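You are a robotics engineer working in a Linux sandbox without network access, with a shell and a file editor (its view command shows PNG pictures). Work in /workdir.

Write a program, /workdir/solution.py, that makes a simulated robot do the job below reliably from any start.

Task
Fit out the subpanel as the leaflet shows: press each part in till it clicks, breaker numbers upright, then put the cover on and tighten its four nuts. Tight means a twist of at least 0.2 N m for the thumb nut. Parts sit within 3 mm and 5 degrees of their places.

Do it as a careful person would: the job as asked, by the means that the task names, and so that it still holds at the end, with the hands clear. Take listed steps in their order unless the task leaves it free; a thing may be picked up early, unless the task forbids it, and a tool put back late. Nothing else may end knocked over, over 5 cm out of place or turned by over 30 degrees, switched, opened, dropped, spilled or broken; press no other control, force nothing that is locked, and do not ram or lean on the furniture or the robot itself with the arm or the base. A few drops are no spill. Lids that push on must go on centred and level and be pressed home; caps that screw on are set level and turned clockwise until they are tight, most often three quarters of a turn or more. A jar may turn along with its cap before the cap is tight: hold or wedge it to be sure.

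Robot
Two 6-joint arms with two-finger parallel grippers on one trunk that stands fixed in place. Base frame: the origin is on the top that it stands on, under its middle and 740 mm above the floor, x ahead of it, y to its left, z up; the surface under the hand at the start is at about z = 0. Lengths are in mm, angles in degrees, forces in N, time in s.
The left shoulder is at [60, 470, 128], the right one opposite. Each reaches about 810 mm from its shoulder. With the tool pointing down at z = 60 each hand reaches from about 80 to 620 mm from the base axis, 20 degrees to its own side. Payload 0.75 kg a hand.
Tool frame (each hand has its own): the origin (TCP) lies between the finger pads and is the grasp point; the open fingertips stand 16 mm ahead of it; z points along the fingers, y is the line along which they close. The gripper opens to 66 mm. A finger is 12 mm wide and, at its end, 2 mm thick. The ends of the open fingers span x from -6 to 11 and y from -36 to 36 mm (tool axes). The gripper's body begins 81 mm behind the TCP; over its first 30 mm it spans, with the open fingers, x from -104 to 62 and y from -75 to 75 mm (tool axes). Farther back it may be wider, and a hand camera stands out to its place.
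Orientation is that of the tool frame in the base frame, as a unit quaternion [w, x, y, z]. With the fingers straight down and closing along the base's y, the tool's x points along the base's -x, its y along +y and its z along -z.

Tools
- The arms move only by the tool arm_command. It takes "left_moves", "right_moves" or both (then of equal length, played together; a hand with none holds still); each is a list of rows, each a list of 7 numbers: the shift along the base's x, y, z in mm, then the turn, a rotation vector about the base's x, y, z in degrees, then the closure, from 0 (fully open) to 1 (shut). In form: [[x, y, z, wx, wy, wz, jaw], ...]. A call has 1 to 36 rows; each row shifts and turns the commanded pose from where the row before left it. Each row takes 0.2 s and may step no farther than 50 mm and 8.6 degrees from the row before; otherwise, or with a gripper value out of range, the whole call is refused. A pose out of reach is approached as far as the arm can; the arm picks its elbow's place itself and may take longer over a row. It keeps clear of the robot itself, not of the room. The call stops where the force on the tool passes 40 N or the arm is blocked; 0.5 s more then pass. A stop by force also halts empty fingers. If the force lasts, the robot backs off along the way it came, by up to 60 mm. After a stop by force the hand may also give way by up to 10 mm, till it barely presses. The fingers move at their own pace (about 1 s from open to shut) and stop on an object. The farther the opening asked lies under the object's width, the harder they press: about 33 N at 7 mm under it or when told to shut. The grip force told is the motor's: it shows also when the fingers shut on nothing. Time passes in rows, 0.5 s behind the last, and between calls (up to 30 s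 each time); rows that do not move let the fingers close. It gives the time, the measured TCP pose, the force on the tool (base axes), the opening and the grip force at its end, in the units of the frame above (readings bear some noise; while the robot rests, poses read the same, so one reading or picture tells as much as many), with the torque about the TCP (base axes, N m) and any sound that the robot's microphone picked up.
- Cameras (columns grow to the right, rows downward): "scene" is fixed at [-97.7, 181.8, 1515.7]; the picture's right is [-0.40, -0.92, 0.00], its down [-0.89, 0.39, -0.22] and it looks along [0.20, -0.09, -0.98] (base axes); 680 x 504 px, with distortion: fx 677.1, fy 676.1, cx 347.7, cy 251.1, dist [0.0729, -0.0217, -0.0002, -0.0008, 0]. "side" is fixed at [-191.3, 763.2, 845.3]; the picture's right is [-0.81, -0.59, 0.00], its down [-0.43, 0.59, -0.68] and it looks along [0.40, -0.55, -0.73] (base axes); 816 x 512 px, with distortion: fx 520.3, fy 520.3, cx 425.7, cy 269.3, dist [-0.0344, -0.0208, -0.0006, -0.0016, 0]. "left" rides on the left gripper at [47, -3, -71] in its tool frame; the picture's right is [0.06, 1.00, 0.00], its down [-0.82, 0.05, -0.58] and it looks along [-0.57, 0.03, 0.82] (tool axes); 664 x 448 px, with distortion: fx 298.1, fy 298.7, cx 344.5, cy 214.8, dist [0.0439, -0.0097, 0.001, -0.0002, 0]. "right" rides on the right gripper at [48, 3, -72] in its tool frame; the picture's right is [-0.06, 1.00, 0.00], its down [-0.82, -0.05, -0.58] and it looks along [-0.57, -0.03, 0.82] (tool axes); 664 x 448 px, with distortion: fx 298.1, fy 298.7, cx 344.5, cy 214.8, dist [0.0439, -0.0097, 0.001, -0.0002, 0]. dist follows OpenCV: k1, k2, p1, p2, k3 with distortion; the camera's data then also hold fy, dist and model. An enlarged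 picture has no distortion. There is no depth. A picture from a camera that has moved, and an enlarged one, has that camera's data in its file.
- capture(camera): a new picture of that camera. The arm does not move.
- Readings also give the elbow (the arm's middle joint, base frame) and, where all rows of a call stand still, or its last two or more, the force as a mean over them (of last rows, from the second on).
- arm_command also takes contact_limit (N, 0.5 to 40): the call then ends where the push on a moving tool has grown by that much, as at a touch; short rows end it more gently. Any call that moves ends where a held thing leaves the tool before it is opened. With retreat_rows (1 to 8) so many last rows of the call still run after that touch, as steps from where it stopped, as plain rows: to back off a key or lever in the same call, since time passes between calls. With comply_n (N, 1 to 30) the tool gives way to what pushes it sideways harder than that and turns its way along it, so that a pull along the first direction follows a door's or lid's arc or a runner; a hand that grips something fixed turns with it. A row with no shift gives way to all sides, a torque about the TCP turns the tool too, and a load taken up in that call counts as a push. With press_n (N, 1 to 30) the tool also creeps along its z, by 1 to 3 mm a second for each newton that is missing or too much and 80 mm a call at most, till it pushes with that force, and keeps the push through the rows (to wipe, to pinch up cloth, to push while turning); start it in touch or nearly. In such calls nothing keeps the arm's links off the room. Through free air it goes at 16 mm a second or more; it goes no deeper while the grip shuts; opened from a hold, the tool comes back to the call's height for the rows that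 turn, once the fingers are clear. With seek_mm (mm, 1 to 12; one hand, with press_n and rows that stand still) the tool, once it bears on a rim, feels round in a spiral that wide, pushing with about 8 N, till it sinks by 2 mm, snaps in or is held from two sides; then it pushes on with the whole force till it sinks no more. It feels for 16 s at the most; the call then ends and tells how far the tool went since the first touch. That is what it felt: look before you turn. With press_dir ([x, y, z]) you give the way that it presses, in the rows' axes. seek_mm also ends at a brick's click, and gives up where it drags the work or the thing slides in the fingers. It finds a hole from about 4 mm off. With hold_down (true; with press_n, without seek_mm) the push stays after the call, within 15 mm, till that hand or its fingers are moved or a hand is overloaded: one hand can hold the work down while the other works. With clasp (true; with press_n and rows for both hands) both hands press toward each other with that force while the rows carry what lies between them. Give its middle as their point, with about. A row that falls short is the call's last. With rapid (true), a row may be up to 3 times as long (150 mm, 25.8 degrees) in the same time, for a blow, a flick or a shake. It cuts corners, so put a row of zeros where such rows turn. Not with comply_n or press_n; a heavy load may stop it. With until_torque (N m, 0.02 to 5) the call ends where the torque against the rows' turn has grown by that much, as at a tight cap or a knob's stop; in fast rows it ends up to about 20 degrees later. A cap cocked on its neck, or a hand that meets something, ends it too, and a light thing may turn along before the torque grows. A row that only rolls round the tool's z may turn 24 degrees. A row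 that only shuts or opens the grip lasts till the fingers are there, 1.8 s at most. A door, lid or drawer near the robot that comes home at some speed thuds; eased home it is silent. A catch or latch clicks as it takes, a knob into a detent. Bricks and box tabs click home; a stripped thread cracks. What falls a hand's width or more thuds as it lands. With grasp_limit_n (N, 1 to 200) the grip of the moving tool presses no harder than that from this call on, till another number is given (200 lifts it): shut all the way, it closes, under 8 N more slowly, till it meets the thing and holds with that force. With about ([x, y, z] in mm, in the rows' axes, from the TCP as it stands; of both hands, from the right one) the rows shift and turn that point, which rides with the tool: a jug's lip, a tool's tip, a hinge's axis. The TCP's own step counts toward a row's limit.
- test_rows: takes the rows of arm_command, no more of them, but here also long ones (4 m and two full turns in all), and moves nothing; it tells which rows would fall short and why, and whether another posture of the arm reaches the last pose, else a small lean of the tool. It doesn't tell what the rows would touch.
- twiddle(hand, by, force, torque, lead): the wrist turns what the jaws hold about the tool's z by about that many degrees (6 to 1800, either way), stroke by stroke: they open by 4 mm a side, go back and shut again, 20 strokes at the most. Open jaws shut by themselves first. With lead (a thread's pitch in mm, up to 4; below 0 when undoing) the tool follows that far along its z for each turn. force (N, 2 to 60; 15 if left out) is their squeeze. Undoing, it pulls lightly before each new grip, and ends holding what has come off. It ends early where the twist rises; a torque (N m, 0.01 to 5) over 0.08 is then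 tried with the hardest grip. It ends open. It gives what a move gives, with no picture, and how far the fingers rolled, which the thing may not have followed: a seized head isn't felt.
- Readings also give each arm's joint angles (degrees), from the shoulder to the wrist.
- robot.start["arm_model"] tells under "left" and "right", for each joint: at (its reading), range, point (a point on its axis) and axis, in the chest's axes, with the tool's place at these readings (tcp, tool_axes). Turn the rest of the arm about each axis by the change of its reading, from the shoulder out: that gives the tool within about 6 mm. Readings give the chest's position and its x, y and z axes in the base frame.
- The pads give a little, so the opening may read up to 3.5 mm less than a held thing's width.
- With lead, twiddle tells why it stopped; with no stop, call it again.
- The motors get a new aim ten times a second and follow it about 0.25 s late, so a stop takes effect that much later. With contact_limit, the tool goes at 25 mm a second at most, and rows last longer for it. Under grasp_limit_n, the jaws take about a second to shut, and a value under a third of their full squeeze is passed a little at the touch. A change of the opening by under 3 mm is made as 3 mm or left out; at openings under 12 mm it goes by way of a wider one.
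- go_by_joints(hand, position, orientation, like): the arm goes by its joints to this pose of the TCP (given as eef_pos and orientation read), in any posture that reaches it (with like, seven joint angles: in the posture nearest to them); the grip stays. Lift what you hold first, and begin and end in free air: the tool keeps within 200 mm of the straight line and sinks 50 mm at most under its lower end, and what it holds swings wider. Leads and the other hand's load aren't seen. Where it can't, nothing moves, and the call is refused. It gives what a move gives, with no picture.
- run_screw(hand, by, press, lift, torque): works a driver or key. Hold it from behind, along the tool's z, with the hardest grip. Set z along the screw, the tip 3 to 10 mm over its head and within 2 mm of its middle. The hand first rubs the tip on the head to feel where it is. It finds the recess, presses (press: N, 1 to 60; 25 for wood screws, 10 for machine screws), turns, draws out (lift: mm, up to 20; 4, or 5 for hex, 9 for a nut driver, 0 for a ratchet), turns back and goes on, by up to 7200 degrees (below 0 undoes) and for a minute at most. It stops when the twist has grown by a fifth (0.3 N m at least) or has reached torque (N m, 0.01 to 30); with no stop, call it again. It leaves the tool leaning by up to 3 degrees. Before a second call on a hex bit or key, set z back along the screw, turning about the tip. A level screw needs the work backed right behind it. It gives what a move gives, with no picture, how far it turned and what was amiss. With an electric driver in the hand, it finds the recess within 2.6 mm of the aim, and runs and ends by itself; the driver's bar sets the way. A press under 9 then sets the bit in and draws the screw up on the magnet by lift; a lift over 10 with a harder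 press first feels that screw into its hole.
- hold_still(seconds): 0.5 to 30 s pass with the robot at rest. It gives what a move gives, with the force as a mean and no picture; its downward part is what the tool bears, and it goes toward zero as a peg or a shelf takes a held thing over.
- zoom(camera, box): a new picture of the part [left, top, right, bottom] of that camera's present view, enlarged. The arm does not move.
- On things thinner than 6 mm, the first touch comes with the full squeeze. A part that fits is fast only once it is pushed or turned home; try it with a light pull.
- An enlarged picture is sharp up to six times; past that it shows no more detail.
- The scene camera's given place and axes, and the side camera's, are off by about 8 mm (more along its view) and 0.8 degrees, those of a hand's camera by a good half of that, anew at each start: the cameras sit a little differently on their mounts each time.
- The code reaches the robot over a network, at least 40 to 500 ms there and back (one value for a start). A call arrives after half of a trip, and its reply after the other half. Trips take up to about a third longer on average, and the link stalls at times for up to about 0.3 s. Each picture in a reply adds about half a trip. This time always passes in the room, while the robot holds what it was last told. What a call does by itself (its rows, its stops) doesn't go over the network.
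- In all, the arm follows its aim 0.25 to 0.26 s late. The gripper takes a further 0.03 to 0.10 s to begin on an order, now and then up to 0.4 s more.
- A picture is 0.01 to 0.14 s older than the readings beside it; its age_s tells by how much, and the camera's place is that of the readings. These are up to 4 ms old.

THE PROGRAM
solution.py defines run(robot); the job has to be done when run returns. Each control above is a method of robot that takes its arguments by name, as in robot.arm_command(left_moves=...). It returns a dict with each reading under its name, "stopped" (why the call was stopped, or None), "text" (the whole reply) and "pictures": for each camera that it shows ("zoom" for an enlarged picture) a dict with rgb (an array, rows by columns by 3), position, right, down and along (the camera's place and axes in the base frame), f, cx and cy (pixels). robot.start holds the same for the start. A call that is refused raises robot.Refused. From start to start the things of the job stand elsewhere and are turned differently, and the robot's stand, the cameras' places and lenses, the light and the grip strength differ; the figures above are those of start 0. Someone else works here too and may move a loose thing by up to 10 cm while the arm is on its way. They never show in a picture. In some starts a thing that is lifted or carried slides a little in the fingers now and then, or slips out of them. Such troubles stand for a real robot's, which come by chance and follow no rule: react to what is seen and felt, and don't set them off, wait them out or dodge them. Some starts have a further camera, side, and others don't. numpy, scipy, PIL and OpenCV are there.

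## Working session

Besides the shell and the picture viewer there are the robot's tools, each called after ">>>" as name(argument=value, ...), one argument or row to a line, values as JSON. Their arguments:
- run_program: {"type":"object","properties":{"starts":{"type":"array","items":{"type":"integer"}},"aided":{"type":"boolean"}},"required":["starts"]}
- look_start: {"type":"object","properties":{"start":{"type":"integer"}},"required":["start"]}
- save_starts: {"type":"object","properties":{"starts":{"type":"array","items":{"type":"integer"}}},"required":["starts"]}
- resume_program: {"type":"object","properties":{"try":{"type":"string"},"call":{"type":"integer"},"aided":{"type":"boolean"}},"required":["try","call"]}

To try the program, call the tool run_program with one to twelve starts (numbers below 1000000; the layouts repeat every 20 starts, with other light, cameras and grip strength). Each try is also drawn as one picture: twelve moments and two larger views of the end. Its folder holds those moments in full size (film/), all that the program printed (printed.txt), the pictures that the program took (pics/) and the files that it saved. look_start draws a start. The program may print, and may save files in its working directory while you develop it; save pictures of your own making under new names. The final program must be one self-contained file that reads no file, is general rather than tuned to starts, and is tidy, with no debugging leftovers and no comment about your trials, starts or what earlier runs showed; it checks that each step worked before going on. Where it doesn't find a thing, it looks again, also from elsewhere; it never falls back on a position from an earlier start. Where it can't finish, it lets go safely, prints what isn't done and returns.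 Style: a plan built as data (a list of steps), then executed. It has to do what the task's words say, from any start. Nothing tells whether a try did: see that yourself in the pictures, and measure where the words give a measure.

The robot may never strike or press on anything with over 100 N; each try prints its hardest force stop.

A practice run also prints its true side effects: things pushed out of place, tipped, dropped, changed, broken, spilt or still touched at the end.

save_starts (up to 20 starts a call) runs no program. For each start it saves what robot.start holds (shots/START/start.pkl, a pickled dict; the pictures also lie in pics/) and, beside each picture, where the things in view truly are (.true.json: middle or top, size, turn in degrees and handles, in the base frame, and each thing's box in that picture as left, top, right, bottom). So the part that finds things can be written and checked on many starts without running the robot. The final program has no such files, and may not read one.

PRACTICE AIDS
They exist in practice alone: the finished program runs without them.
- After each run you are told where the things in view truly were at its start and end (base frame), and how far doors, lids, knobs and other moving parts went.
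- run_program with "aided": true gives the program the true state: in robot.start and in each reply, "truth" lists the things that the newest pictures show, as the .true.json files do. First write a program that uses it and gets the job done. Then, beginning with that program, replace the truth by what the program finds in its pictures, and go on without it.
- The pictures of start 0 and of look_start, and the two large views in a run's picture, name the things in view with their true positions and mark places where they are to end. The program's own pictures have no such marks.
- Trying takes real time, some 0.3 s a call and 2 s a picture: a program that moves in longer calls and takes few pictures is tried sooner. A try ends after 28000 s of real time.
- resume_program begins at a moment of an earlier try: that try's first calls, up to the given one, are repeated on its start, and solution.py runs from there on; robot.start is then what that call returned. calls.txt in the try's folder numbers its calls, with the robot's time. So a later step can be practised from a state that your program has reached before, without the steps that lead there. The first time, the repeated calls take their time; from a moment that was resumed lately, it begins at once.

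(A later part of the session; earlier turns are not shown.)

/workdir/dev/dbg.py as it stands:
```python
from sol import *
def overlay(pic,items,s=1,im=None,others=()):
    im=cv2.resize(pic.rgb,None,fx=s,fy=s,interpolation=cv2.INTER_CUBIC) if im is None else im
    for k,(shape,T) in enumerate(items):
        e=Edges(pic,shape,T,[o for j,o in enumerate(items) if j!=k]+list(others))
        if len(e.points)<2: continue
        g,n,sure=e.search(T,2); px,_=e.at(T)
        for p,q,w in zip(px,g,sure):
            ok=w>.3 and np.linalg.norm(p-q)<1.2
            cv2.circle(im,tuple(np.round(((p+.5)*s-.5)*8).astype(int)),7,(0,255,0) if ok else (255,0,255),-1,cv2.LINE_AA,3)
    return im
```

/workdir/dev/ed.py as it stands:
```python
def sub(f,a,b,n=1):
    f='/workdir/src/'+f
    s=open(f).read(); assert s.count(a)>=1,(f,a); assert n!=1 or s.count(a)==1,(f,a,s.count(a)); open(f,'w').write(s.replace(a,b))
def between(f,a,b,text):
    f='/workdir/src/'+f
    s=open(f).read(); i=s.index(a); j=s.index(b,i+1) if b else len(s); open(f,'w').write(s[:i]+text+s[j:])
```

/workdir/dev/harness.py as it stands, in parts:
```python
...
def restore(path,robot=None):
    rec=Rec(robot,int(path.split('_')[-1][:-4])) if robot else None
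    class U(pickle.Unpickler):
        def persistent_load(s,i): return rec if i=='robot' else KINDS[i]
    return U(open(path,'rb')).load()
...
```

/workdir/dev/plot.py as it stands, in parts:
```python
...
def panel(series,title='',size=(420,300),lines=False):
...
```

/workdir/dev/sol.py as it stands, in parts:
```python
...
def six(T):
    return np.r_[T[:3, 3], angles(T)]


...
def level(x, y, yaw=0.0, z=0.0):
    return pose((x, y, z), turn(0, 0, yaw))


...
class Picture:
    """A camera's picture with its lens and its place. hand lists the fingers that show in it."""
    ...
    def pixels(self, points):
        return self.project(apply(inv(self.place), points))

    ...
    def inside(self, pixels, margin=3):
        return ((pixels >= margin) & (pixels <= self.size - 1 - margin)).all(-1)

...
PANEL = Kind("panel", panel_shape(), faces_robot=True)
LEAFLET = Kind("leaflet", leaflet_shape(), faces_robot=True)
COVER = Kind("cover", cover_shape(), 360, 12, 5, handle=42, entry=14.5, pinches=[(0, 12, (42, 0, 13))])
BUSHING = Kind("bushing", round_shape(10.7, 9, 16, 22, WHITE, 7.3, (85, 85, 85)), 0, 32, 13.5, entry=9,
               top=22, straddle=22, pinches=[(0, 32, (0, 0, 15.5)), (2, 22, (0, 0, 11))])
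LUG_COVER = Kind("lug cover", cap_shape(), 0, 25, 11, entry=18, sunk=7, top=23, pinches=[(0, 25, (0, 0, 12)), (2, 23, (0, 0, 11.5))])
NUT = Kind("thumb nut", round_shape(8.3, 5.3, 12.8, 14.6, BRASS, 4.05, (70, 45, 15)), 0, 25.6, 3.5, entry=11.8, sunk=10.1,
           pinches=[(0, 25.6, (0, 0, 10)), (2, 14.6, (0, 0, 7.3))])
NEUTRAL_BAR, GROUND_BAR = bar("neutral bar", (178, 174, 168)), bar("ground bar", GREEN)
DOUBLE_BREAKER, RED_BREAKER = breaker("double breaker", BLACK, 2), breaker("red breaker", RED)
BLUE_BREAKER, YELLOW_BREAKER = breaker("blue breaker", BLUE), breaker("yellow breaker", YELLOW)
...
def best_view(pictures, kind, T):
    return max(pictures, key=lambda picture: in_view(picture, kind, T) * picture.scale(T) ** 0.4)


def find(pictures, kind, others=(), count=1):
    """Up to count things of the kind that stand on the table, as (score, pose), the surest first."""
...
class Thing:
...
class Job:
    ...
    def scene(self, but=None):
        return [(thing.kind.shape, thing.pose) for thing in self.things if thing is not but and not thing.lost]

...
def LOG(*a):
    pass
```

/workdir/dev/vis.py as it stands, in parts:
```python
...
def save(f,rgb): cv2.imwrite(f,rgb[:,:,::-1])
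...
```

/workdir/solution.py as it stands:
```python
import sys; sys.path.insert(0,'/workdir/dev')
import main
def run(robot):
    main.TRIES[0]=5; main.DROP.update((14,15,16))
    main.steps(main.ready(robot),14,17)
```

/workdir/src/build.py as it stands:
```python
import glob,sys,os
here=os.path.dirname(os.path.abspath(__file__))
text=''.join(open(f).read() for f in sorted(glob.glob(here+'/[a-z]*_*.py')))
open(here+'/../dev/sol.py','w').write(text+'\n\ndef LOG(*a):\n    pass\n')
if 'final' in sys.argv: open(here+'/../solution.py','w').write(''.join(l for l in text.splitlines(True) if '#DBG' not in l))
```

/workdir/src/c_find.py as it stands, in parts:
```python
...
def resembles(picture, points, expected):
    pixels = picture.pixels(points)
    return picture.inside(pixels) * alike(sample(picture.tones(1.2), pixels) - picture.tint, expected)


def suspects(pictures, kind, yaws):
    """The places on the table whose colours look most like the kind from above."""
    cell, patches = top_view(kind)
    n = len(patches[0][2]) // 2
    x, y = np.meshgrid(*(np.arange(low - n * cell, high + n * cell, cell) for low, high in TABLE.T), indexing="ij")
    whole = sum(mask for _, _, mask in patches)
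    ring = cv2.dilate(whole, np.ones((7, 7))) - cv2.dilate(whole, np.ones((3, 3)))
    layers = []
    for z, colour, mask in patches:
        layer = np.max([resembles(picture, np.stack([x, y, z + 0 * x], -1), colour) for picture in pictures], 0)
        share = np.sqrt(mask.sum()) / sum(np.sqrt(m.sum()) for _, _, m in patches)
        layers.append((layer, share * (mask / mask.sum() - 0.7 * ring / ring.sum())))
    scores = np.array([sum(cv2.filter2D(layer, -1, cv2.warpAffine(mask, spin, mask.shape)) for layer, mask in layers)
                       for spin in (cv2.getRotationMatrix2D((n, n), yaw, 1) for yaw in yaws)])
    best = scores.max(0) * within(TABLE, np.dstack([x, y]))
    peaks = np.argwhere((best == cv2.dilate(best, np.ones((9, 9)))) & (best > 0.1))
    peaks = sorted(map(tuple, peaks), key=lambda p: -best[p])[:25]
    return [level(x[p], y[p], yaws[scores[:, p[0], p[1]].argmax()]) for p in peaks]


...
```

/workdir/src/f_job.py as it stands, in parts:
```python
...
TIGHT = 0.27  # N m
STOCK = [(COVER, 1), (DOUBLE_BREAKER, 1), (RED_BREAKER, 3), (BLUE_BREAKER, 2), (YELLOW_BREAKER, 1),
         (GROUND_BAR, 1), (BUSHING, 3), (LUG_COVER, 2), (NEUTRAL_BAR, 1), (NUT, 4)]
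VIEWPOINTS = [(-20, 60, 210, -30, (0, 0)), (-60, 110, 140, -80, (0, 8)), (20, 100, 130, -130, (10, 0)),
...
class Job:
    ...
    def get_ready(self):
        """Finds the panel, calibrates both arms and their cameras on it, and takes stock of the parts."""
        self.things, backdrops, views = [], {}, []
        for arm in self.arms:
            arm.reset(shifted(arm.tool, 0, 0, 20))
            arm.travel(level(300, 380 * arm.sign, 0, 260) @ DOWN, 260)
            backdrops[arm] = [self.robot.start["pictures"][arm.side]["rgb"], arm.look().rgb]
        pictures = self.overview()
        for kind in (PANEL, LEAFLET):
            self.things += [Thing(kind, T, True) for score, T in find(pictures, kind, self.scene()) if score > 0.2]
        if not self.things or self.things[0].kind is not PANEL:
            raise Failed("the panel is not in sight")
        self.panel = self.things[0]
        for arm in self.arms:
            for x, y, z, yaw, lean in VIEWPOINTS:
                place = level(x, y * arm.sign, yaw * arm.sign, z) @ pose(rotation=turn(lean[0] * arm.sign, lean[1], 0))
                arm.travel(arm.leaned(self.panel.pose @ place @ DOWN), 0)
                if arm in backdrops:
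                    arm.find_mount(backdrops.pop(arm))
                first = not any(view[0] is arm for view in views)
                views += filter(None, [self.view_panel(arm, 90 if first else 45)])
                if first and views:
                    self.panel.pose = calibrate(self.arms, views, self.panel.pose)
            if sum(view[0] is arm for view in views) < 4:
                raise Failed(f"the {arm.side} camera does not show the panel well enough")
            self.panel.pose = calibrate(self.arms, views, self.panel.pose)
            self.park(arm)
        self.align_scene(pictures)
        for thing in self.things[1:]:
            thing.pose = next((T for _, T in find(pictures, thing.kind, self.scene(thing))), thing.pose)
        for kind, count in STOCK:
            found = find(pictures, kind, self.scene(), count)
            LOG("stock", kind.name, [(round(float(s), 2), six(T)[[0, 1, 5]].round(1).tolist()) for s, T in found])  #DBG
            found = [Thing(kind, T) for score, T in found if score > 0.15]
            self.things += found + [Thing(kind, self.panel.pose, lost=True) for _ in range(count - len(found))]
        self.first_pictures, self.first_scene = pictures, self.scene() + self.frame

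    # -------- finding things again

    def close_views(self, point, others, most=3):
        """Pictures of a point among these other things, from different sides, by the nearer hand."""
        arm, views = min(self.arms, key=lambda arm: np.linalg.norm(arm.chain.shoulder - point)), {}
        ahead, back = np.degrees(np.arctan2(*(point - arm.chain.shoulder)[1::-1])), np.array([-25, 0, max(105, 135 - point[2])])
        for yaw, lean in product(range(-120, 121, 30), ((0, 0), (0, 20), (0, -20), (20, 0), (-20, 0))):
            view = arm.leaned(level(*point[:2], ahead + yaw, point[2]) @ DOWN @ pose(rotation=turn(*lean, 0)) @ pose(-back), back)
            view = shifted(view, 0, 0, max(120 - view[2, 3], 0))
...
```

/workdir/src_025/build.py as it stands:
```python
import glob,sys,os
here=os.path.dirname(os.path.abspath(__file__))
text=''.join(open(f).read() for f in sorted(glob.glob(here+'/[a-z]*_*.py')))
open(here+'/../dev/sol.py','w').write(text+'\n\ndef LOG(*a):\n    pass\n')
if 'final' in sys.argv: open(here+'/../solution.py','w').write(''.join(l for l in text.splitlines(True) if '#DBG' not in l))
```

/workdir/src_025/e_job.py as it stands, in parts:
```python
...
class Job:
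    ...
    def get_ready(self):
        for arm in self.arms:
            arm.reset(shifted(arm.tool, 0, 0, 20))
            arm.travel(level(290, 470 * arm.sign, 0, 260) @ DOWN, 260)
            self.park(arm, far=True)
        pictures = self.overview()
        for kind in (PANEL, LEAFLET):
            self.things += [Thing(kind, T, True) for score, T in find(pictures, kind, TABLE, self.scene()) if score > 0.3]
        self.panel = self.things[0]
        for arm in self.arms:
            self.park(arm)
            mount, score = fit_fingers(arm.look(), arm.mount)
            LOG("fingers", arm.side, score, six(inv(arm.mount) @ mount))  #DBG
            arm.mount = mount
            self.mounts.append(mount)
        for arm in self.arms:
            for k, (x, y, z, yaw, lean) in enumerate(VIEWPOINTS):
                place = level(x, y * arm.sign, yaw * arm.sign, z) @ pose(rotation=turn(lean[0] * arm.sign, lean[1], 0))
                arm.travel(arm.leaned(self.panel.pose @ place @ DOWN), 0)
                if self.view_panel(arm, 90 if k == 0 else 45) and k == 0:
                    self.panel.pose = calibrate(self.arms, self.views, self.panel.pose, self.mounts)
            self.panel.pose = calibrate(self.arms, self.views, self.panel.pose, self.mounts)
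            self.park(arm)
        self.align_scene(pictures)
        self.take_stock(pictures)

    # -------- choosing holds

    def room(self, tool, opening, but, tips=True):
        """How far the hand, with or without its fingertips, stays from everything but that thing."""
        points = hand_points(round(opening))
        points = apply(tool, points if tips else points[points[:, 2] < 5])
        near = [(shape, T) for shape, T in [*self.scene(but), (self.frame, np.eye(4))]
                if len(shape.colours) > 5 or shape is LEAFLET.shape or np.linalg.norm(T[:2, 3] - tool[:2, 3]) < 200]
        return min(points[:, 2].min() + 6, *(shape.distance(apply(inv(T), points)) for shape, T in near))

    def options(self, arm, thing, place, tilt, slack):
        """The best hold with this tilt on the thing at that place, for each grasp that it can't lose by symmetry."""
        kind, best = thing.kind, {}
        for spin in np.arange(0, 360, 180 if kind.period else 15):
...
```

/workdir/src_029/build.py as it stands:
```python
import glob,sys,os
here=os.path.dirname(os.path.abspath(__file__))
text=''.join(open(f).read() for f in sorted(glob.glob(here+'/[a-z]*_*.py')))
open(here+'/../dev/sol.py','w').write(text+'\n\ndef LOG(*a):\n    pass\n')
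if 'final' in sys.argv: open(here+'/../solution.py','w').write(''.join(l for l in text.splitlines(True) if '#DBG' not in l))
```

```bash
cd /workdir && python - <<'E'
import cv2,numpy as np,glob
fs=['runs/030_start42/insp_0286.png','runs/030_start42/insp_0143.png','runs/030_start47/insp_0262.png','runs/030_start47/insp_0293.png','runs/030_start43/insp_0266.png']+sorted(glob.glob('runs/030_start43/insp_*.png'))[-1:]+sorted(glob.glob('runs/030_start44/insp_*.png'))[0:2]
ims=[cv2.imread(f) for f in fs]
cv2.imwrite('/tmp/a.png',np.vstack([np.hstack(ims[i:i+2]) for i in range(0,8,2)]))
E
ls runs/030_start46/pics | head -20
```

```text
000_left.json
000_left.png
000_right.json
000_right.png
000_scene.json
000_scene.png
000_side.json
000_side.png
003_left.json
003_left.png
007_right.json
007_right.png
014_scene.json
014_scene.png
015_zoom.json
015_zoom.png
016_zoom.json
016_zoom.png
017_zoom.json
017_zoom.png
```

View /tmp/a.png

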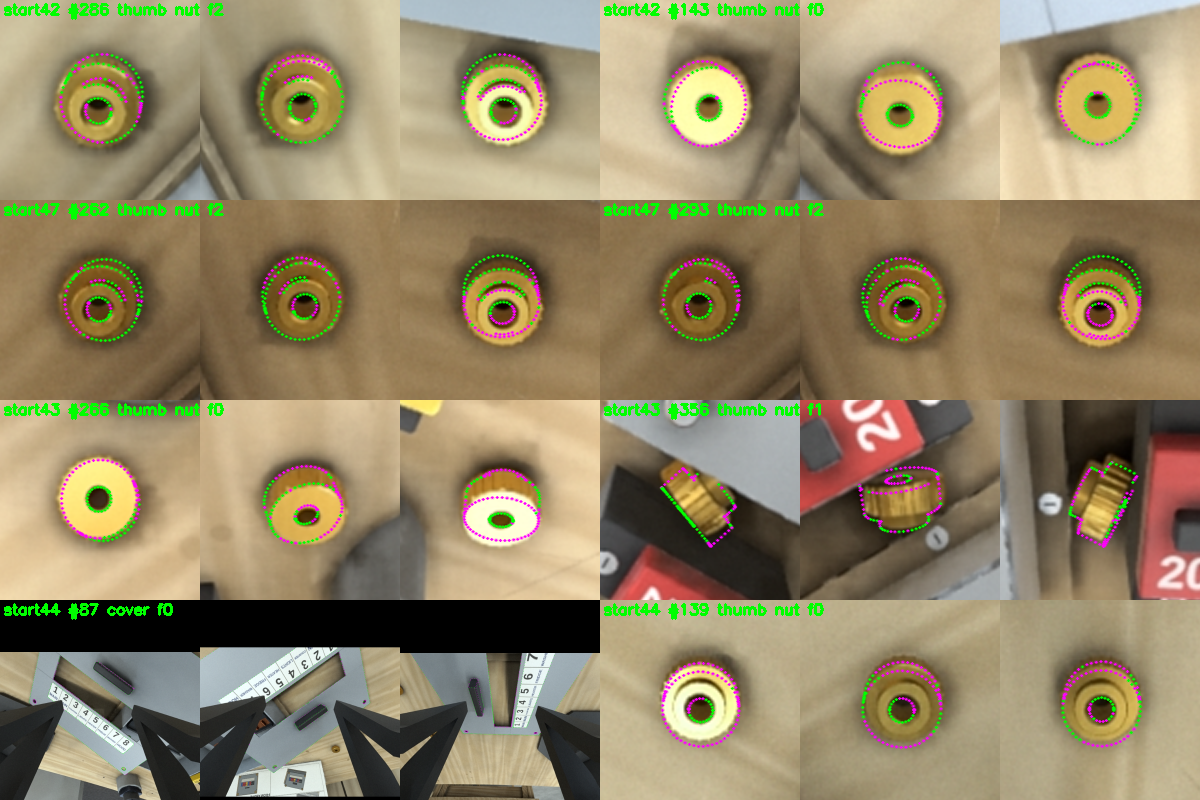

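```bash
cd /workdir && cat > /tmp/t46.py <<'E'
import sys; sys.path.insert(0,'/workdir/dev')
from harness import *
from sol import *
import dbg,vis
job,x=restore('runs/030_start46/ck_54.pkl')
for t in job.things[:2]: print(t.kind.name,six(t.pose))
pics=job.first_pictures
print([p.tint for p in pics])
p=best_view(pics,BUSHING,level(450,-200))
vis.save('/tmp/a.png',np.hstack([cv2.resize(dbg.overlay(q,job.scene(),1),(680,504)) for q in (pics[0],p)]))
E
python /tmp/t46.py
```

```text
panel [342.39  50.51   0.     0.     0.     0.09]
leaflet [494.81 -31.03   0.     0.     0.   -15.72]
[array([ 0.02, -0.02, -0.07], dtype=float32), array([ 0.04, -0.02, -0.06], dtype=float32), array([ 0.05, -0.02, -0.06], dtype=float32), array([ 0.03, -0.02, -0.06], dtype=float32), array([ 0.01, -0.02, -0.06], dtype=float32), array([ 0.03, -0.02, -0.07], dtype=float32), array([ 0.07, -0.02, -0.07], dtype=float32), array([-0.03, -0.02, -0.05], dtype=float32), array([-0.04, -0.02, -0.07], dtype=float32), array([ 0.07, -0.02, -0.07], dtype=float32)]
```

View /tmp/a.png

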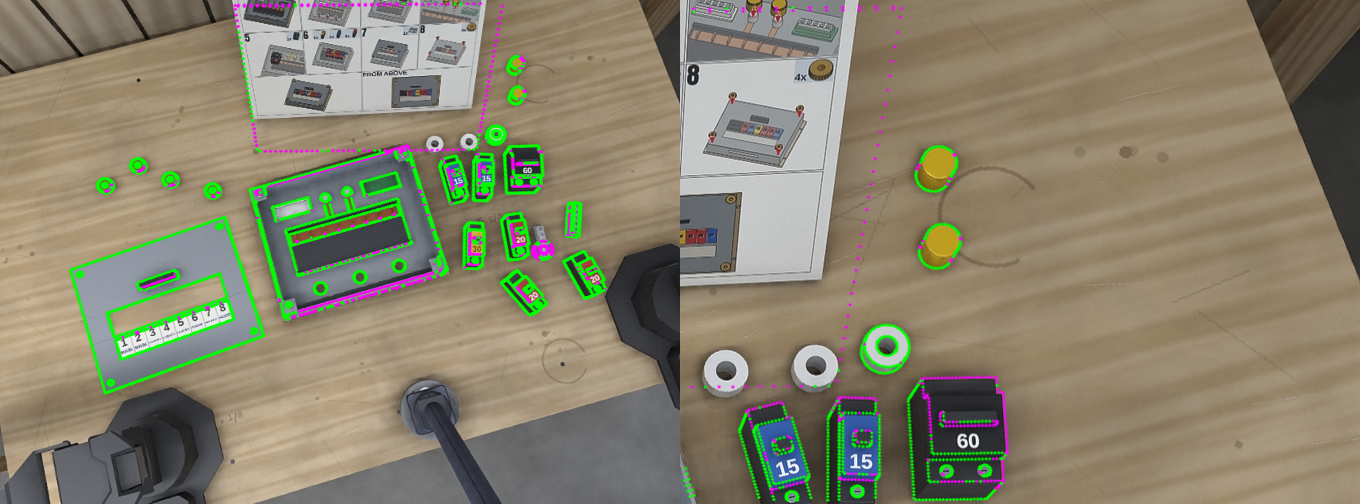

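```bash
cd /workdir && cat dev/vis.py | head -40; cat > dev/overviews.py <<'E'
"""all saved overviews: (name, [Picture])"""
from harness import *
from sol import *
import glob,json,vis
def load(d):
    fs=sorted(glob.glob(d+'/pics/*_scene.png')); fs=[f for f in fs if not f.endswith('000_scene.png')]
    n=int(fs[0].split('/')[-1][:3]); out=[fs[0]]
    while os.path.exists(f:=f'{d}/pics/{n+len(out):03d}_zoom.png'): out.append(f)
    return [Picture(vis.load(f)) for f in out]
def every():
    for d in sorted(glob.glob('/workdir/runs/00[45]_*')+glob.glob('/workdir/runs/02[579]_*')+glob.glob('/workdir/runs/0[3-9]*_*')):
        try: yield d.split('/')[-1],load(d)
        except IndexError: pass
E
cat > /tmp/t.py <<'E'
import sys; sys.path.insert(0,'/workdir/dev')
from overviews import *
import dbg
ims=[]
for name,pics in every():
    if int(name.split('start')[1])%2!=int(sys.argv[1]): continue
    (s0,P),=find(pics,PANEL)
    f=find(pics,LEAFLET,[(PANEL.shape,P)],2)
    print(name,round(s0,2),[(round(float(s),2),six(T)[[0,1,5]].round().tolist()) for s,T in f],flush=True)
E
(python /tmp/t.py 0 > /tmp/o0 & python /tmp/t.py 1 > /tmp/o1; wait); cat /tmp/o0 /tmp/o1 | sort -t t -k3 -n
```

```text
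import numpy as np, cv2, json, glob
def load(path):
    p=json.load(open(path.replace('.png','.json')))
    p={k:(np.array(v) if isinstance(v,list) else v) for k,v in p.items()}
    p['rgb']=cv2.imread(path)[:,:,::-1].copy(); return p
def camR(p):
    M=np.array([p['right'],p['down'],p['along']]); u,_,v=np.linalg.svd(M); return u@v
def proj(p,X):
    c=(np.asarray(X,float)-p['position'])@camR(p).T
    x=c[...,0]/c[...,2]; y=c[...,1]/c[...,2]
    if 'dist' in p:
        k1,k2,p1,p2,k3=p['dist']; r2=x*x+y*y; g=1+k1*r2+k2*r2*r2
        x,y=x*g+2*p1*x*y+p2*(r2+2*x*x),y*g+p1*(r2+2*y*y)+2*p2*x*y
    return np.stack([p['f']*x+p['cx'],p.get('fy',p['f'])*y+p['cy']],-1)
def ortho(pics,z,x0,x1,y0,y1,s):
    xs=np.arange(x1,x0,-1/s); ys=np.arange(y1,y0,-1/s)
    X=np.stack(np.broadcast_arrays(xs[:,None],ys[None,:],z),-1)
    out=np.zeros(X.shape,np.uint8)
    for p in pics:
        uv=proj(p,X).astype(np.float32); h,w=p['rgb'].shape[:2]
        ok=(uv[...,0]>=0)&(uv[...,0]<=w-1)&(uv[...,1]>=0)&(uv[...,1]<=h-1)
        im=cv2.remap(p['rgb'],uv[...,0],uv[...,1],cv2.INTER_LINEAR); out[ok]=im[ok]
    return out
def survey(i):
    d=glob.glob(f'/workdir/runs/00[45]_start{i}')[0]
    return [load(f) for f in sorted(glob.glob(d+'/pics/*.png')) if '/000_' not in f], json.load(open(d+'/truth.json'))
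def save(f,rgb): cv2.imwrite(f,rgb[:,:,::-1])
def grid(ims,n):
    H=max(i.shape[0] for i in ims);W=max(i.shape[1] for i in ims)
    ims=[cv2.copyMakeBorder(i,0,H-i.shape[0],0,W-i.shape[1],0) for i in ims]
    while len(ims)%n: ims.append(np.zeros_like(ims[0]))
    return np.vstack([np.hstack(ims[k:k+n]) for k in range(0,len(ims),n)])
004_start0 0.77 [(0.94, [522.0, 230.0, -5.0]), (0.28, [200.0, 547.0, -10.0])]
025_start0 0.74 [(0.94, [522.0, 230.0, -5.0]), (0.32, [197.0, 546.0, -10.0])]
004_start1 0.58 [(0.79, [555.0, -95.0, -1.0]), (0.08, [192.0, 315.0, -28.0])]
025_start1 0.64 [(0.79, [555.0, -95.0, -1.0]), (0.26, [181.0, 331.0, -24.0])]
004_start2 0.77 [(0.96, [592.0, 87.0, 2.0]), (0.11, [227.0, 509.0, -36.0])]
025_start2 0.78 [(0.88, [591.0, 86.0, 2.0]), (0.25, [233.0, 506.0, -29.0])]
004_start3 0.71 [(0.95, [590.0, 78.0, -4.0]), (0.05, [190.0, 494.0, -34.0])]
025_start3 0.72 [(0.96, [590.0, 78.0, -4.0]), (0.05, [189.0, 494.0, -34.0])]
004_start4 0.66 [(0.84, [508.0, 55.0, -16.0]), (0.24, [181.0, 539.0, -13.0])]
025_start4 0.7 [(0.79, [508.0, 55.0, -16.0]), (0.25, [197.0, 539.0, -14.0])]
004_start5 0.65 [(0.82, [531.0, 27.0, -9.0]), (0.1, [193.0, 391.0, 26.0])]
025_start5 0.67 [(0.83, [531.0, 27.0, -9.0]), (0.13, [190.0, 391.0, 26.0])]
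004_start6 0.81 [(0.78, [541.0, -67.0, -14.0]), (0.25, [187.0, 429.0, 3.0])]
025_start6 0.78 [(0.65, [541.0, -68.0, -14.0]), (0.25, [189.0, 433.0, -0.0])]
004_start7 0.64 [(0.92, [582.0, -61.0, 13.0]), (0.13, [213.0, 387.0, -15.0])]
025_start7 0.63 [(0.82, [583.0, -61.0, 13.0]), (0.1, [214.0, 392.0, -14.0])]
004_start8 0.68 [(0.92, [556.0, -30.0, 5.0]), (0.19, [194.0, 371.0, -3.0])]
025_start8 0.7 [(0.92, [556.0, -30.0, 5.0]), (0.21, [194.0, 372.0, -3.0])]
004_start9 0.83 [(0.95, [595.0, 97.0, 6.0]), (0.4, [175.0, 386.0, 1.0])]
025_start9 0.77 [(0.83, [595.0, 98.0, 6.0]), (0.39, [175.0, 386.0, 1.0])]
005_start10 0.84 [(0.89, [496.0, 27.0, -5.0]), (0.22, [186.0, 340.0, 9.0])]
027_start10 0.82 [(0.88, [496.0, 27.0, -5.0]), (0.05, [179.0, 348.0, 6.0])]
005_start11 0.51 [(0.94, [552.0, 9.0, 7.0]), (0.11, [211.0, 378.0, -7.0])]
005_start12 0.58 [(0.82, [574.0, 100.0, -6.0]), (0.35, [236.0, 308.0, 15.0])]
027_start12 0.56 [(0.82, [574.0, 100.0, -6.0]), (0.35, [236.0, 308.0, 15.0])]
005_start13 0.62 [(0.95, [538.0, 186.0, -2.0]), (0.28, [175.0, 538.0, 5.0])]
027_start13 0.63 [(0.95, [538.0, 185.0, -2.0]), (0.27, [175.0, 537.0, 5.0])]
005_start14 0.55 [(0.73, [490.0, -13.0, 1.0]), (0.2, [280.0, 480.0, -40.0])]
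027_start14 0.54 [(0.74, [490.0, -13.0, 1.0]), (0.11, [278.0, 481.0, -40.0])]
005_start15 0.79 [(0.85, [532.0, 93.0, 1.0]), (0.16, [148.0, 267.0, -0.0])]
005_start16 0.64 [(0.95, [584.0, -28.0, -9.0]), (0.33, [225.0, 508.0, -13.0])]
005_start17 0.58 [(0.57, [510.0, 66.0, 3.0]), (0.17, [159.0, 430.0, -1.0])]
005_start18 0.59 [(0.94, [539.0, 89.0, 4.0]), (0.09, [278.0, 361.0, -22.0])]
005_start19 0.71 [(0.71, [589.0, 116.0, -8.0]), (0.12, [200.0, 520.0, -11.0])]
029_start30 0.69 [(0.65, [539.0, 45.0, -5.0]), (0.37, [219.0, 365.0, 9.0])]
029_start31 0.81 [(0.74, [539.0, 32.0, 6.0]), (0.03, [219.0, 522.0, -35.0])]
029_start32 0.73 [(0.79, [567.0, 114.0, -5.0]), (0.13, [239.0, 388.0, -10.0])]
029_start33 0.68 [(0.86, [538.0, 169.0, -1.0]), (0.1, [187.0, 423.0, 6.0])]
029_start34 0.66 [(0.84, [484.0, -19.0, 2.0]), (0.08, [22.0, -225.0, 29.0])]
029_start35 0.67 [(0.77, [540.0, 92.0, 1.0]), (0.11, [170.0, 424.0, -13.0])]
029_start36 0.65 [(0.66, [586.0, -52.0, -9.0]), (0.39, [215.0, 498.0, -12.0])]
029_start37 0.56 [(0.83, [508.0, 58.0, 5.0]), (0.14, [107.0, 565.0, 24.0])]
029_start38 0.77 [(0.79, [570.0, 79.0, 4.0]), (0.33, [209.0, 479.0, -12.0])]
029_start39 0.74 [(0.79, [612.0, 139.0, -8.0]), (0.32, [231.0, 597.0, -11.0])]
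030_start40 0.8 [(0.87, [541.0, 233.0, -5.0]), (0.09, [269.0, 263.0, 39.0])]
030_start41 0.71 [(0.78, [565.0, -78.0, -1.0]), (0.14, [156.0, 265.0, -23.0])]
030_start42 0.5 [(0.27, [563.0, 79.0, 2.0]), (0.16, [189.0, 390.0, -9.0])]
030_start43 0.69 [(0.71, [590.0, 82.0, -5.0]), (0.3, [196.0, 448.0, -6.0])]
030_start44 0.51 [(0.7, [504.0, 19.0, -16.0]), (0.18, [289.0, 353.0, -2.0])]
030_start45 0.72 [(0.92, [529.0, 8.0, -9.0]), (0.26, [186.0, 393.0, 5.0])]
030_start46 0.73 [(0.34, [208.0, 444.0, -6.0]), (0.11, [487.0, -44.0, -17.0])]
030_start47 0.67 [(0.73, [563.0, -65.0, 14.0]), (0.12, [175.0, 475.0, -14.0])]
```

```bash
cd /workdir && cat dev/ed.py && python - <<'E'
import sys; sys.path.insert(0,'dev')
from ed import *
sub('src/c_find.py','''        layer = np.max([resembles(picture, np.stack([x, y, z + 0 * x], -1), colour) for picture in pictures], 0)
''','''        points = np.stack([x, y, z + 0 * x], -1)
        layer = np.max([resembles(picture, points, colour) for picture in pictures], 0)
        layer[~pictures[0].inside(pictures[0].pixels(points))] = 0.6 * (kind is LEAFLET)  # its top may be out of view
''')
E
python src/build.py; cat > /tmp/t.py <<'E'
import sys; sys.path.insert(0,'/workdir/dev')
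from overviews import *
import dbg
ims=[]
for name,pics in every():
    if int(name.split('start')[1])%2!=int(sys.argv[1]): continue
    (s0,P),=find(pics,PANEL)
    (s1,C),=find(pics,COVER,[(PANEL.shape,P)])
    f=find(pics,LEAFLET,[(PANEL.shape,P),(COVER.shape,C)],2)
    print(name,round(s0,2),round(s1,2),[(round(float(s),2),six(T)[[0,1,5]].round().tolist()) for s,T in f],flush=True)
E
(python /tmp/t.py 0 > /tmp/o0 & python /tmp/t.py 1 > /tmp/o1; wait); cat /tmp/o0 /tmp/o1 | sort -t t -k3 -n
```

```text
def sub(f,a,b,n=1):
    f='/workdir/src/'+f
    s=open(f).read(); assert s.count(a)>=1,(f,a); assert n!=1 or s.count(a)==1,(f,a,s.count(a)); open(f,'w').write(s.replace(a,b))
def between(f,a,b,text):
    f='/workdir/src/'+f
    s=open(f).read(); i=s.index(a); j=s.index(b,i+1) if b else len(s); open(f,'w').write(s[:i]+text+s[j:])
004_start0 0.77 0.9 [(0.94, [522.0, 230.0, -5.0]), (0.05, [47.0, 113.0, 26.0])]
025_start0 0.74 0.87 [(0.94, [522.0, 230.0, -5.0]), (0.03, [46.0, 125.0, 24.0])]
004_start1 0.58 0.91 [(0.79, [555.0, -95.0, -1.0]), (0.03, [198.0, -675.0, 39.0])]
025_start1 0.64 0.91 [(0.79, [555.0, -95.0, -1.0]), (0.02, [451.0, -443.0, 42.0])]
004_start2 0.77 0.91 [(0.96, [592.0, 87.0, 2.0]), (0.05, [-28.0, -252.0, 43.0])]
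025_start2 0.78 0.92 [(0.88, [591.0, 86.0, 2.0]), (0.05, [-28.0, -252.0, 43.0])]
004_start3 0.71 0.9 [(0.95, [590.0, 78.0, -4.0]), (0.02, [-2.0, 269.0, -40.0])]
025_start3 0.72 0.92 [(0.96, [590.0, 78.0, -4.0]), (0.03, [9.0, 266.0, -39.0])]
004_start4 0.66 0.89 [(0.84, [508.0, 55.0, -16.0]), (0.01, [-33.0, -664.0, 38.0])]
025_start4 0.7 0.87 [(0.79, [508.0, 55.0, -16.0]), (0.02, [-31.0, -676.0, 41.0])]
004_start5 0.65 0.89 [(0.82, [531.0, 27.0, -9.0]), (0.03, [-27.0, 178.0, 42.0])]
025_start5 0.67 0.91 [(0.83, [531.0, 27.0, -9.0]), (0.03, [-23.0, 177.0, 42.0])]
004_start6 0.81 0.85 [(0.78, [541.0, -67.0, -14.0]), (0.02, [-31.0, 548.0, -27.0])]
025_start6 0.78 0.86 [(0.65, [541.0, -68.0, -14.0]), (0.01, [0.0, 620.0, -31.0])]
004_start7 0.64 0.9 [(0.92, [582.0, -61.0, 13.0]), (0.04, [35.0, -684.0, 36.0])]
025_start7 0.63 0.91 [(0.82, [583.0, -61.0, 13.0]), (0.05, [-35.0, -206.0, -42.0])]
004_start8 0.68 0.86 [(0.92, [556.0, -30.0, 5.0]), (0.03, [14.0, 261.0, -42.0])]
025_start8 0.7 0.93 [(0.92, [556.0, -30.0, 5.0]), (0.04, [6.0, 251.0, -41.0])]
004_start9 0.83 0.87 [(0.95, [595.0, 97.0, 6.0]), (0.1, [100.0, 234.0, 1.0])]
025_start9 0.77 0.89 [(0.83, [595.0, 98.0, 6.0]), (0.09, [100.0, 234.0, 1.0])]
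005_start10 0.84 0.89 [(0.89, [496.0, 27.0, -5.0]), (0.06, [180.0, -253.0, -10.0])]
027_start10 0.82 0.91 [(0.88, [496.0, 27.0, -5.0]), (0.06, [180.0, -252.0, -10.0])]
005_start11 0.51 0.83 [(0.94, [552.0, 9.0, 7.0]), (0.03, [15.0, -258.0, 37.0])]
005_start12 0.58 0.92 [(0.82, [574.0, 100.0, -6.0]), (0.04, [-33.0, -143.0, -39.0])]
027_start12 0.56 0.92 [(0.82, [574.0, 100.0, -6.0]), (0.04, [-33.0, -143.0, -39.0])]
005_start13 0.62 0.77 [(0.95, [538.0, 186.0, -2.0]), (0.03, [171.0, -694.0, 23.0])]
027_start13 0.63 0.69 [(0.95, [538.0, 185.0, -2.0]), (0.04, [177.0, -696.0, 24.0])]
005_start14 0.55 0.89 [(0.73, [490.0, -13.0, 1.0]), (0.13, [49.0, -678.0, 37.0])]
027_start14 0.54 0.84 [(0.74, [490.0, -13.0, 1.0]), (0.1, [49.0, -675.0, 36.0])]
005_start15 0.79 0.88 [(0.85, [532.0, 93.0, 1.0]), (0.03, [-33.0, -165.0, -32.0])]
005_start16 0.64 0.91 [(0.95, [584.0, -28.0, -9.0]), (0.02, [-33.0, -682.0, 32.0])]
005_start17 0.58 0.81 [(0.57, [510.0, 66.0, 3.0]), (0.05, [-32.0, 171.0, 39.0])]
005_start18 0.59 0.87 [(0.94, [539.0, 89.0, 4.0]), (0.01, [-38.0, -679.0, 16.0])]
005_start19 0.71 0.9 [(0.71, [589.0, 116.0, -8.0]), (0.06, [-24.0, -185.0, -40.0])]
029_start30 0.69 0.92 [(0.65, [539.0, 45.0, -5.0]), (0.03, [18.0, 169.0, 39.0])]
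029_start31 0.81 0.77 [(0.74, [539.0, 32.0, 6.0]), (0.07, [84.0, 267.0, -22.0])]
029_start32 0.73 0.75 [(0.79, [567.0, 114.0, -5.0]), (0.03, [125.0, 685.0, -41.0])]
029_start33 0.68 0.91 [(0.86, [538.0, 169.0, -1.0]), (0.04, [-34.0, -255.0, 35.0])]
029_start34 0.66 0.92 [(0.84, [484.0, -19.0, 2.0]), (0.08, [22.0, -225.0, 29.0])]
029_start35 0.67 0.87 [(0.77, [540.0, 92.0, 1.0]), (0.05, [-41.0, -218.0, -40.0])]
029_start36 0.65 0.91 [(0.66, [586.0, -52.0, -9.0]), (0.03, [12.0, -273.0, 42.0])]
029_start37 0.56 0.89 [(0.83, [508.0, 58.0, 5.0]), (0.06, [23.0, -665.0, 35.0])]
029_start38 0.77 0.93 [(0.79, [570.0, 79.0, 4.0]), (0.03, [-28.0, 552.0, -34.0])]
029_start39 0.74 0.88 [(0.79, [612.0, 139.0, -8.0]), (0.02, [-2.0, 694.0, -31.0])]
030_start40 0.8 0.74 [(0.87, [541.0, 233.0, -5.0]), (0.08, [38.0, 125.0, 24.0])]
030_start41 0.71 0.9 [(0.78, [565.0, -78.0, -1.0]), (0.02, [-31.0, -477.0, -41.0])]
030_start42 0.5 0.86 [(0.27, [563.0, 79.0, 2.0]), (0.04, [-31.0, -127.0, -31.0])]
030_start43 0.69 0.86 [(0.71, [590.0, 82.0, -5.0]), (0.02, [-35.0, 242.0, -36.0])]
030_start44 0.51 0.84 [(0.7, [504.0, 19.0, -16.0]), (0.03, [196.0, -512.0, 25.0])]
030_start45 0.72 0.93 [(0.92, [529.0, 8.0, -9.0]), (0.14, [-19.0, 622.0, -19.0])]
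030_start46 0.73 0.91 [(0.11, [487.0, -44.0, -17.0]), (0.03, [24.0, 105.0, 40.0])]
030_start47 0.67 0.93 [(0.73, [563.0, -65.0, 14.0]), (0.08, [-37.0, -217.0, 41.0])]Traceback (most recent call last):
  File "<stdin>", line 3, in <module>
  File "/workdir/dev/ed.py", line 3, in sub
    s=open(f).read(); assert s.count(a)>=1,(f,a); assert n!=1 or s.count(a)==1,(f,a,s.count(a)); open(f,'w').write(s.replace(a,b))
      ~~~~^^^
FileNotFoundError: [Errno 2] No such file or directory: '/workdir/src/src/c_find.py'
```

```bash
cd /workdir && python - <<'E'
import sys; sys.path.insert(0,'dev')
from ed import *
sub('c_find.py','''        layer = np.max([resembles(picture, np.stack([x, y, z + 0 * x], -1), colour) for picture in pictures], 0)
''','''        points = np.stack([x, y, z + 0 * x], -1)
        layer = np.max([resembles(picture, points, colour) for picture in pictures], 0)
        layer[~pictures[0].inside(pictures[0].pixels(points))] = 0.6 * (kind is LEAFLET)  # its top may be out of view
''')
E
python src/build.py; sed -i 's/print(name,round(s0,2),round(s1,2),\(.*\),flush=True)/print(name,[(round(float(s),2),six(T)[[0,1,5]].round().tolist()) for s,T in f[:1]],round(f[1][0],2) if len(f)>1 else 0,flush=True)/' /tmp/t.py
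(python /tmp/t.py 0 > /tmp/o0 & python /tmp/t.py 1 > /tmp/o1; wait); cat /tmp/o0 /tmp/o1 | sort -t t -k3 -n | awk '{printf "%s   ", $0} NR%2==0{print ""}'
```

```text
004_start0 [(0.94, [522.0, 230.0, -5.0])] 0.05   025_start0 [(0.94, [522.0, 230.0, -5.0])] 0.03   
004_start1 [(0.79, [555.0, -95.0, -1.0])] 0.03   025_start1 [(0.79, [555.0, -95.0, -1.0])] 0.06   
004_start2 [(0.96, [592.0, 87.0, 2.0])] 0.05   025_start2 [(0.88, [591.0, 86.0, 2.0])] 0.05   
004_start3 [(0.95, [590.0, 78.0, -4.0])] 0.02   025_start3 [(0.96, [590.0, 78.0, -4.0])] 0.03   
004_start4 [(0.84, [508.0, 55.0, -16.0])] 0.02   025_start4 [(0.79, [508.0, 55.0, -16.0])] 0.02   
004_start5 [(0.82, [531.0, 27.0, -9.0])] 0.03   025_start5 [(0.83, [531.0, 27.0, -9.0])] 0.03   
004_start6 [(0.78, [541.0, -67.0, -14.0])] 0.04   025_start6 [(0.65, [541.0, -68.0, -14.0])] 0.04   
004_start7 [(0.92, [582.0, -61.0, 13.0])] 0.04   025_start7 [(0.82, [583.0, -61.0, 13.0])] 0.05   
004_start8 [(0.92, [556.0, -30.0, 5.0])] 0.03   025_start8 [(0.92, [556.0, -30.0, 5.0])] 0.04   
004_start9 [(0.95, [595.0, 97.0, 6.0])] 0.1   025_start9 [(0.83, [595.0, 98.0, 6.0])] 0.09   
005_start10 [(0.89, [496.0, 27.0, -5.0])] 0.06   027_start10 [(0.88, [496.0, 27.0, -5.0])] 0.06   
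005_start11 [(0.93, [552.0, 9.0, 7.0])] 0.06   005_start12 [(0.82, [574.0, 100.0, -6.0])] 0.04   
027_start12 [(0.82, [574.0, 100.0, -6.0])] 0.04   005_start13 [(0.95, [538.0, 186.0, -2.0])] 0.03   
027_start13 [(0.95, [538.0, 185.0, -2.0])] 0.03   005_start14 [(0.73, [490.0, -13.0, 1.0])] 0.05   
027_start14 [(0.74, [490.0, -13.0, 1.0])] 0.02   005_start15 [(0.61, [532.0, 93.0, 1.0])] 0.04   
005_start16 [(0.95, [584.0, -28.0, -9.0])] 0.04   005_start17 [(0.57, [510.0, 66.0, 3.0])] 0.04   
005_start18 [(0.94, [539.0, 89.0, 4.0])] 0.05   005_start19 [(0.71, [589.0, 116.0, -8.0])] 0.07   
029_start30 [(0.65, [539.0, 45.0, -5.0])] 0.03   029_start31 [(0.74, [539.0, 32.0, 6.0])] 0.1   
029_start32 [(0.79, [567.0, 114.0, -5.0])] 0.06   029_start33 [(0.86, [538.0, 169.0, -1.0])] 0.04   
029_start34 [(0.84, [484.0, -19.0, 2.0])] 0.05   029_start35 [(0.77, [540.0, 92.0, 1.0])] 0.03   
029_start36 [(0.66, [586.0, -52.0, -9.0])] 0.03   029_start37 [(0.83, [508.0, 58.0, 5.0])] 0.05   
029_start38 [(0.79, [570.0, 79.0, 4.0])] 0.04   029_start39 [(0.79, [612.0, 139.0, -8.0])] 0.03   
030_start40 [(0.87, [541.0, 233.0, -5.0])] 0.08   030_start41 [(0.78, [565.0, -78.0, -1.0])] 0.01   
030_start42 [(0.91, [607.0, 77.0, 2.0])] 0.04   030_start43 [(0.71, [590.0, 82.0, -5.0])] 0.03   
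030_start44 [(0.7, [504.0, 19.0, -16.0])] 0.02   030_start45 [(0.92, [529.0, 8.0, -9.0])] 0.05   
030_start46 [(0.99, [559.0, -59.0, -14.0])] 0.02   030_start47 [(0.73, [563.0, -65.0, 14.0])] 0.08   
```

```bash
cd /workdir && cat dev/t_insp.py; ls runs/0*/insp_*.pkl | awk -F/ '{print $2}' | uniq -c; python - <<'E'
import sys; sys.path.insert(0,'dev')
from ed import *
sub('f_job.py','''        for kind in (PANEL, LEAFLET):
            self.things += [Thing(kind, T, True) for score, T in find(pictures, kind, self.scene()) if score > 0.2]
        if not self.things or self.things[0].kind is not PANEL:
''','''        self.things = [Thing(PANEL, T, True) for score, T in find(pictures, PANEL) if score > 0.2]
        if not self.things:
''')
sub('f_job.py','''        self.things, backdrops, views = [], {}, []
''','''        backdrops, views = {}, []
''')
between('f_job.py','''        for thing in self.things[1:]:
            thing.pose = next(''','''    # -------- finding things again''','''        self.take_stock(pictures)

    def take_stock(self, pictures):
        """Finds the things on the table, the plainest first. A part that does not show is noted as lost."""
        missing = dict(STOCK)
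        for least, kind in product((0.45, 0.15), STOCK):
            found = find(pictures, kind, self.scene(), missing[kind]) if missing[kind] else []
            LOG("stock", kind.name, [(round(float(s), 2), six(T)[[0, 1, 5]].round(1).tolist()) for s, T in found]) if found else 0  #DBG
            found = [Thing(kind, T, kind is LEAFLET) for score, T in found if score > least]
            self.things += found
            missing[kind] -= len(found)
        self.things += [Thing(kind, self.panel.pose, lost=True) for kind in STOCK if kind is not LEAFLET for _ in range(missing[kind])]
        self.first_pictures, self.first_scene = pictures, self.scene() + self.frame

''')
sub('f_job.py','''STOCK = [(COVER, 1), (DOUBLE_BREAKER, 1), (RED_BREAKER, 3), (BLUE_BREAKER, 2), (YELLOW_BREAKER, 1),
         (GROUND_BAR, 1), (BUSHING, 3), (LUG_COVER, 2), (NEUTRAL_BAR, 1), (NUT, 4)]''','''STOCK = {COVER: 1, LEAFLET: 1, DOUBLE_BREAKER: 1, RED_BREAKER: 3, BLUE_BREAKER: 2, YELLOW_BREAKER: 1,
         GROUND_BAR: 1, BUSHING: 3, LUG_COVER: 2, NEUTRAL_BAR: 1, NUT: 4}''')
E
grep -v settle runs/030_start41/log.txt | grep -E "DROP|FAILED|lead|inspect|found|righting|lost" | cut -c1-200 | head -14; ls runs/030_start41/film
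```

```text
from harness import *
from sol import *
import glob,sys
def evid(p,kind,T,others):
    s=Survey(p,others); ev=s.evidence(kind); sh=kind.shape
    pts,nr,so=apply(T,sh.skin[0]),sh.skin[1]@T[:3,:3].T,sh.skin[2]
    f=np.maximum((nr*unit(p.eye-pts)).sum(1),0)*p.shows(pts,[(sh,T),*others])
    px=np.clip(p.pixels(pts)/2+.5,0,np.array(s.depth.shape[::-1])-1).astype(int)
    return (f*ev[px[:,1],px[:,0],so]).sum()/max(f.sum(),1)
for f in sorted(glob.glob(sys.argv[1]+'/insp_*.pkl')):
    kind,guesses,others,pics,T,ok=restore(f)
    if not ok: continue
    sc=measure(pics,kind,T,(6,6,6,10,10,10),others,(3,2))[1]
    print(f[5:],kind.name,fallen(T),T[:3,3].round(),'edges',round(sc,2),'each',[round(float(measure([p],kind,T,(1,1,1,1,1,1),others,(3,2))[1]),2) for p in pics],'hue',np.array([hue_match(p,kind,T,others) for p in pics]),'ev',np.array([evid(p,kind,T,others) for p in pics]))
     66 027_start10
     43 027_start12
     15 027_start13
    109 027_start14
      7 029_start31
      3 029_start33
      3 029_start36
      1 029_start37
      3 029_start38
      3 029_start39
      5 030_start40
     12 030_start41
      4 030_start42
      7 030_start43
      2 030_start44
      5 030_start45
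     37 030_start46
      4 030_start47
#61 DROP cover in [-25.67 123.9  134.  ]
#62 FAILED cover dropped on purpose
#80 lost ['cover']
#80 lead cover 0.4 [299.42  -3.42  75.24]
#86 inspect cover 3 [(0.21, 0.14, 0), (0.09, 0.12, 0), (0.38, 0.36, 0), (0.1, 0.12, 0), (0.01, 0.05, 0), (-0.08, 0.06, 0), (0.03, 0.04, 0), (-0.09, 0.05, 0), (-0.12, 0.03, 0), (0.13, 0.08, 0)]
#93 inspect cover 3 [(0.04, 0.11, 0)]
#100 inspect cover 3 [(-0.15, 0.08, 0), (-0.26, 0.04, 0)]
#241 FAILED cover no cover in sight
#262 lost ['cover']
#262 lead cover 0.4 [299.42  -3.42  75.24]
#268 inspect cover 3 [(0.3, 0.18, 0), (0.1, 0.13, 0), (0.45, 0.42, 0), (0.09, 0.16, 0), (-0.0, 0.05, 0), (-0.07, 0.06, 0), (-0.09, 0.05, 0), (-0.11, 0.04, 0), (0.16, 0.08, 0)]
#275 inspect cover 3 [(0.05, 0.12, 0)]
#282 inspect cover 3 [(-0.15, 0.06, 0), (-0.22, 0.08, 0)]
#423 FAILED cover no cover in sight
00_0s.png
01_55s.png
02_148s.png
03_242s.png
04_412s.png
05_646s.png
06_1013s.png
07_1264s.png
08_1548s.png
09_1914s.png
10_2348s.png
11_2893s.png
```

```bash
cd /workdir && python src/build.py && python - <<'E'
import cv2,numpy as np,glob
a=cv2.imread('runs/030_start41/insp_0086.png'); b=cv2.imread('runs/030_start41/insp_0268.png')
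f=sorted(glob.glob('runs/030_start41/pics/*_scene.png'))[2]; c=cv2.imread(f)
cv2.imwrite('/tmp/a.png',np.hstack([cv2.resize(np.vstack([a,b]),(756,504)),c]))
E
```

```text
(no output)
```

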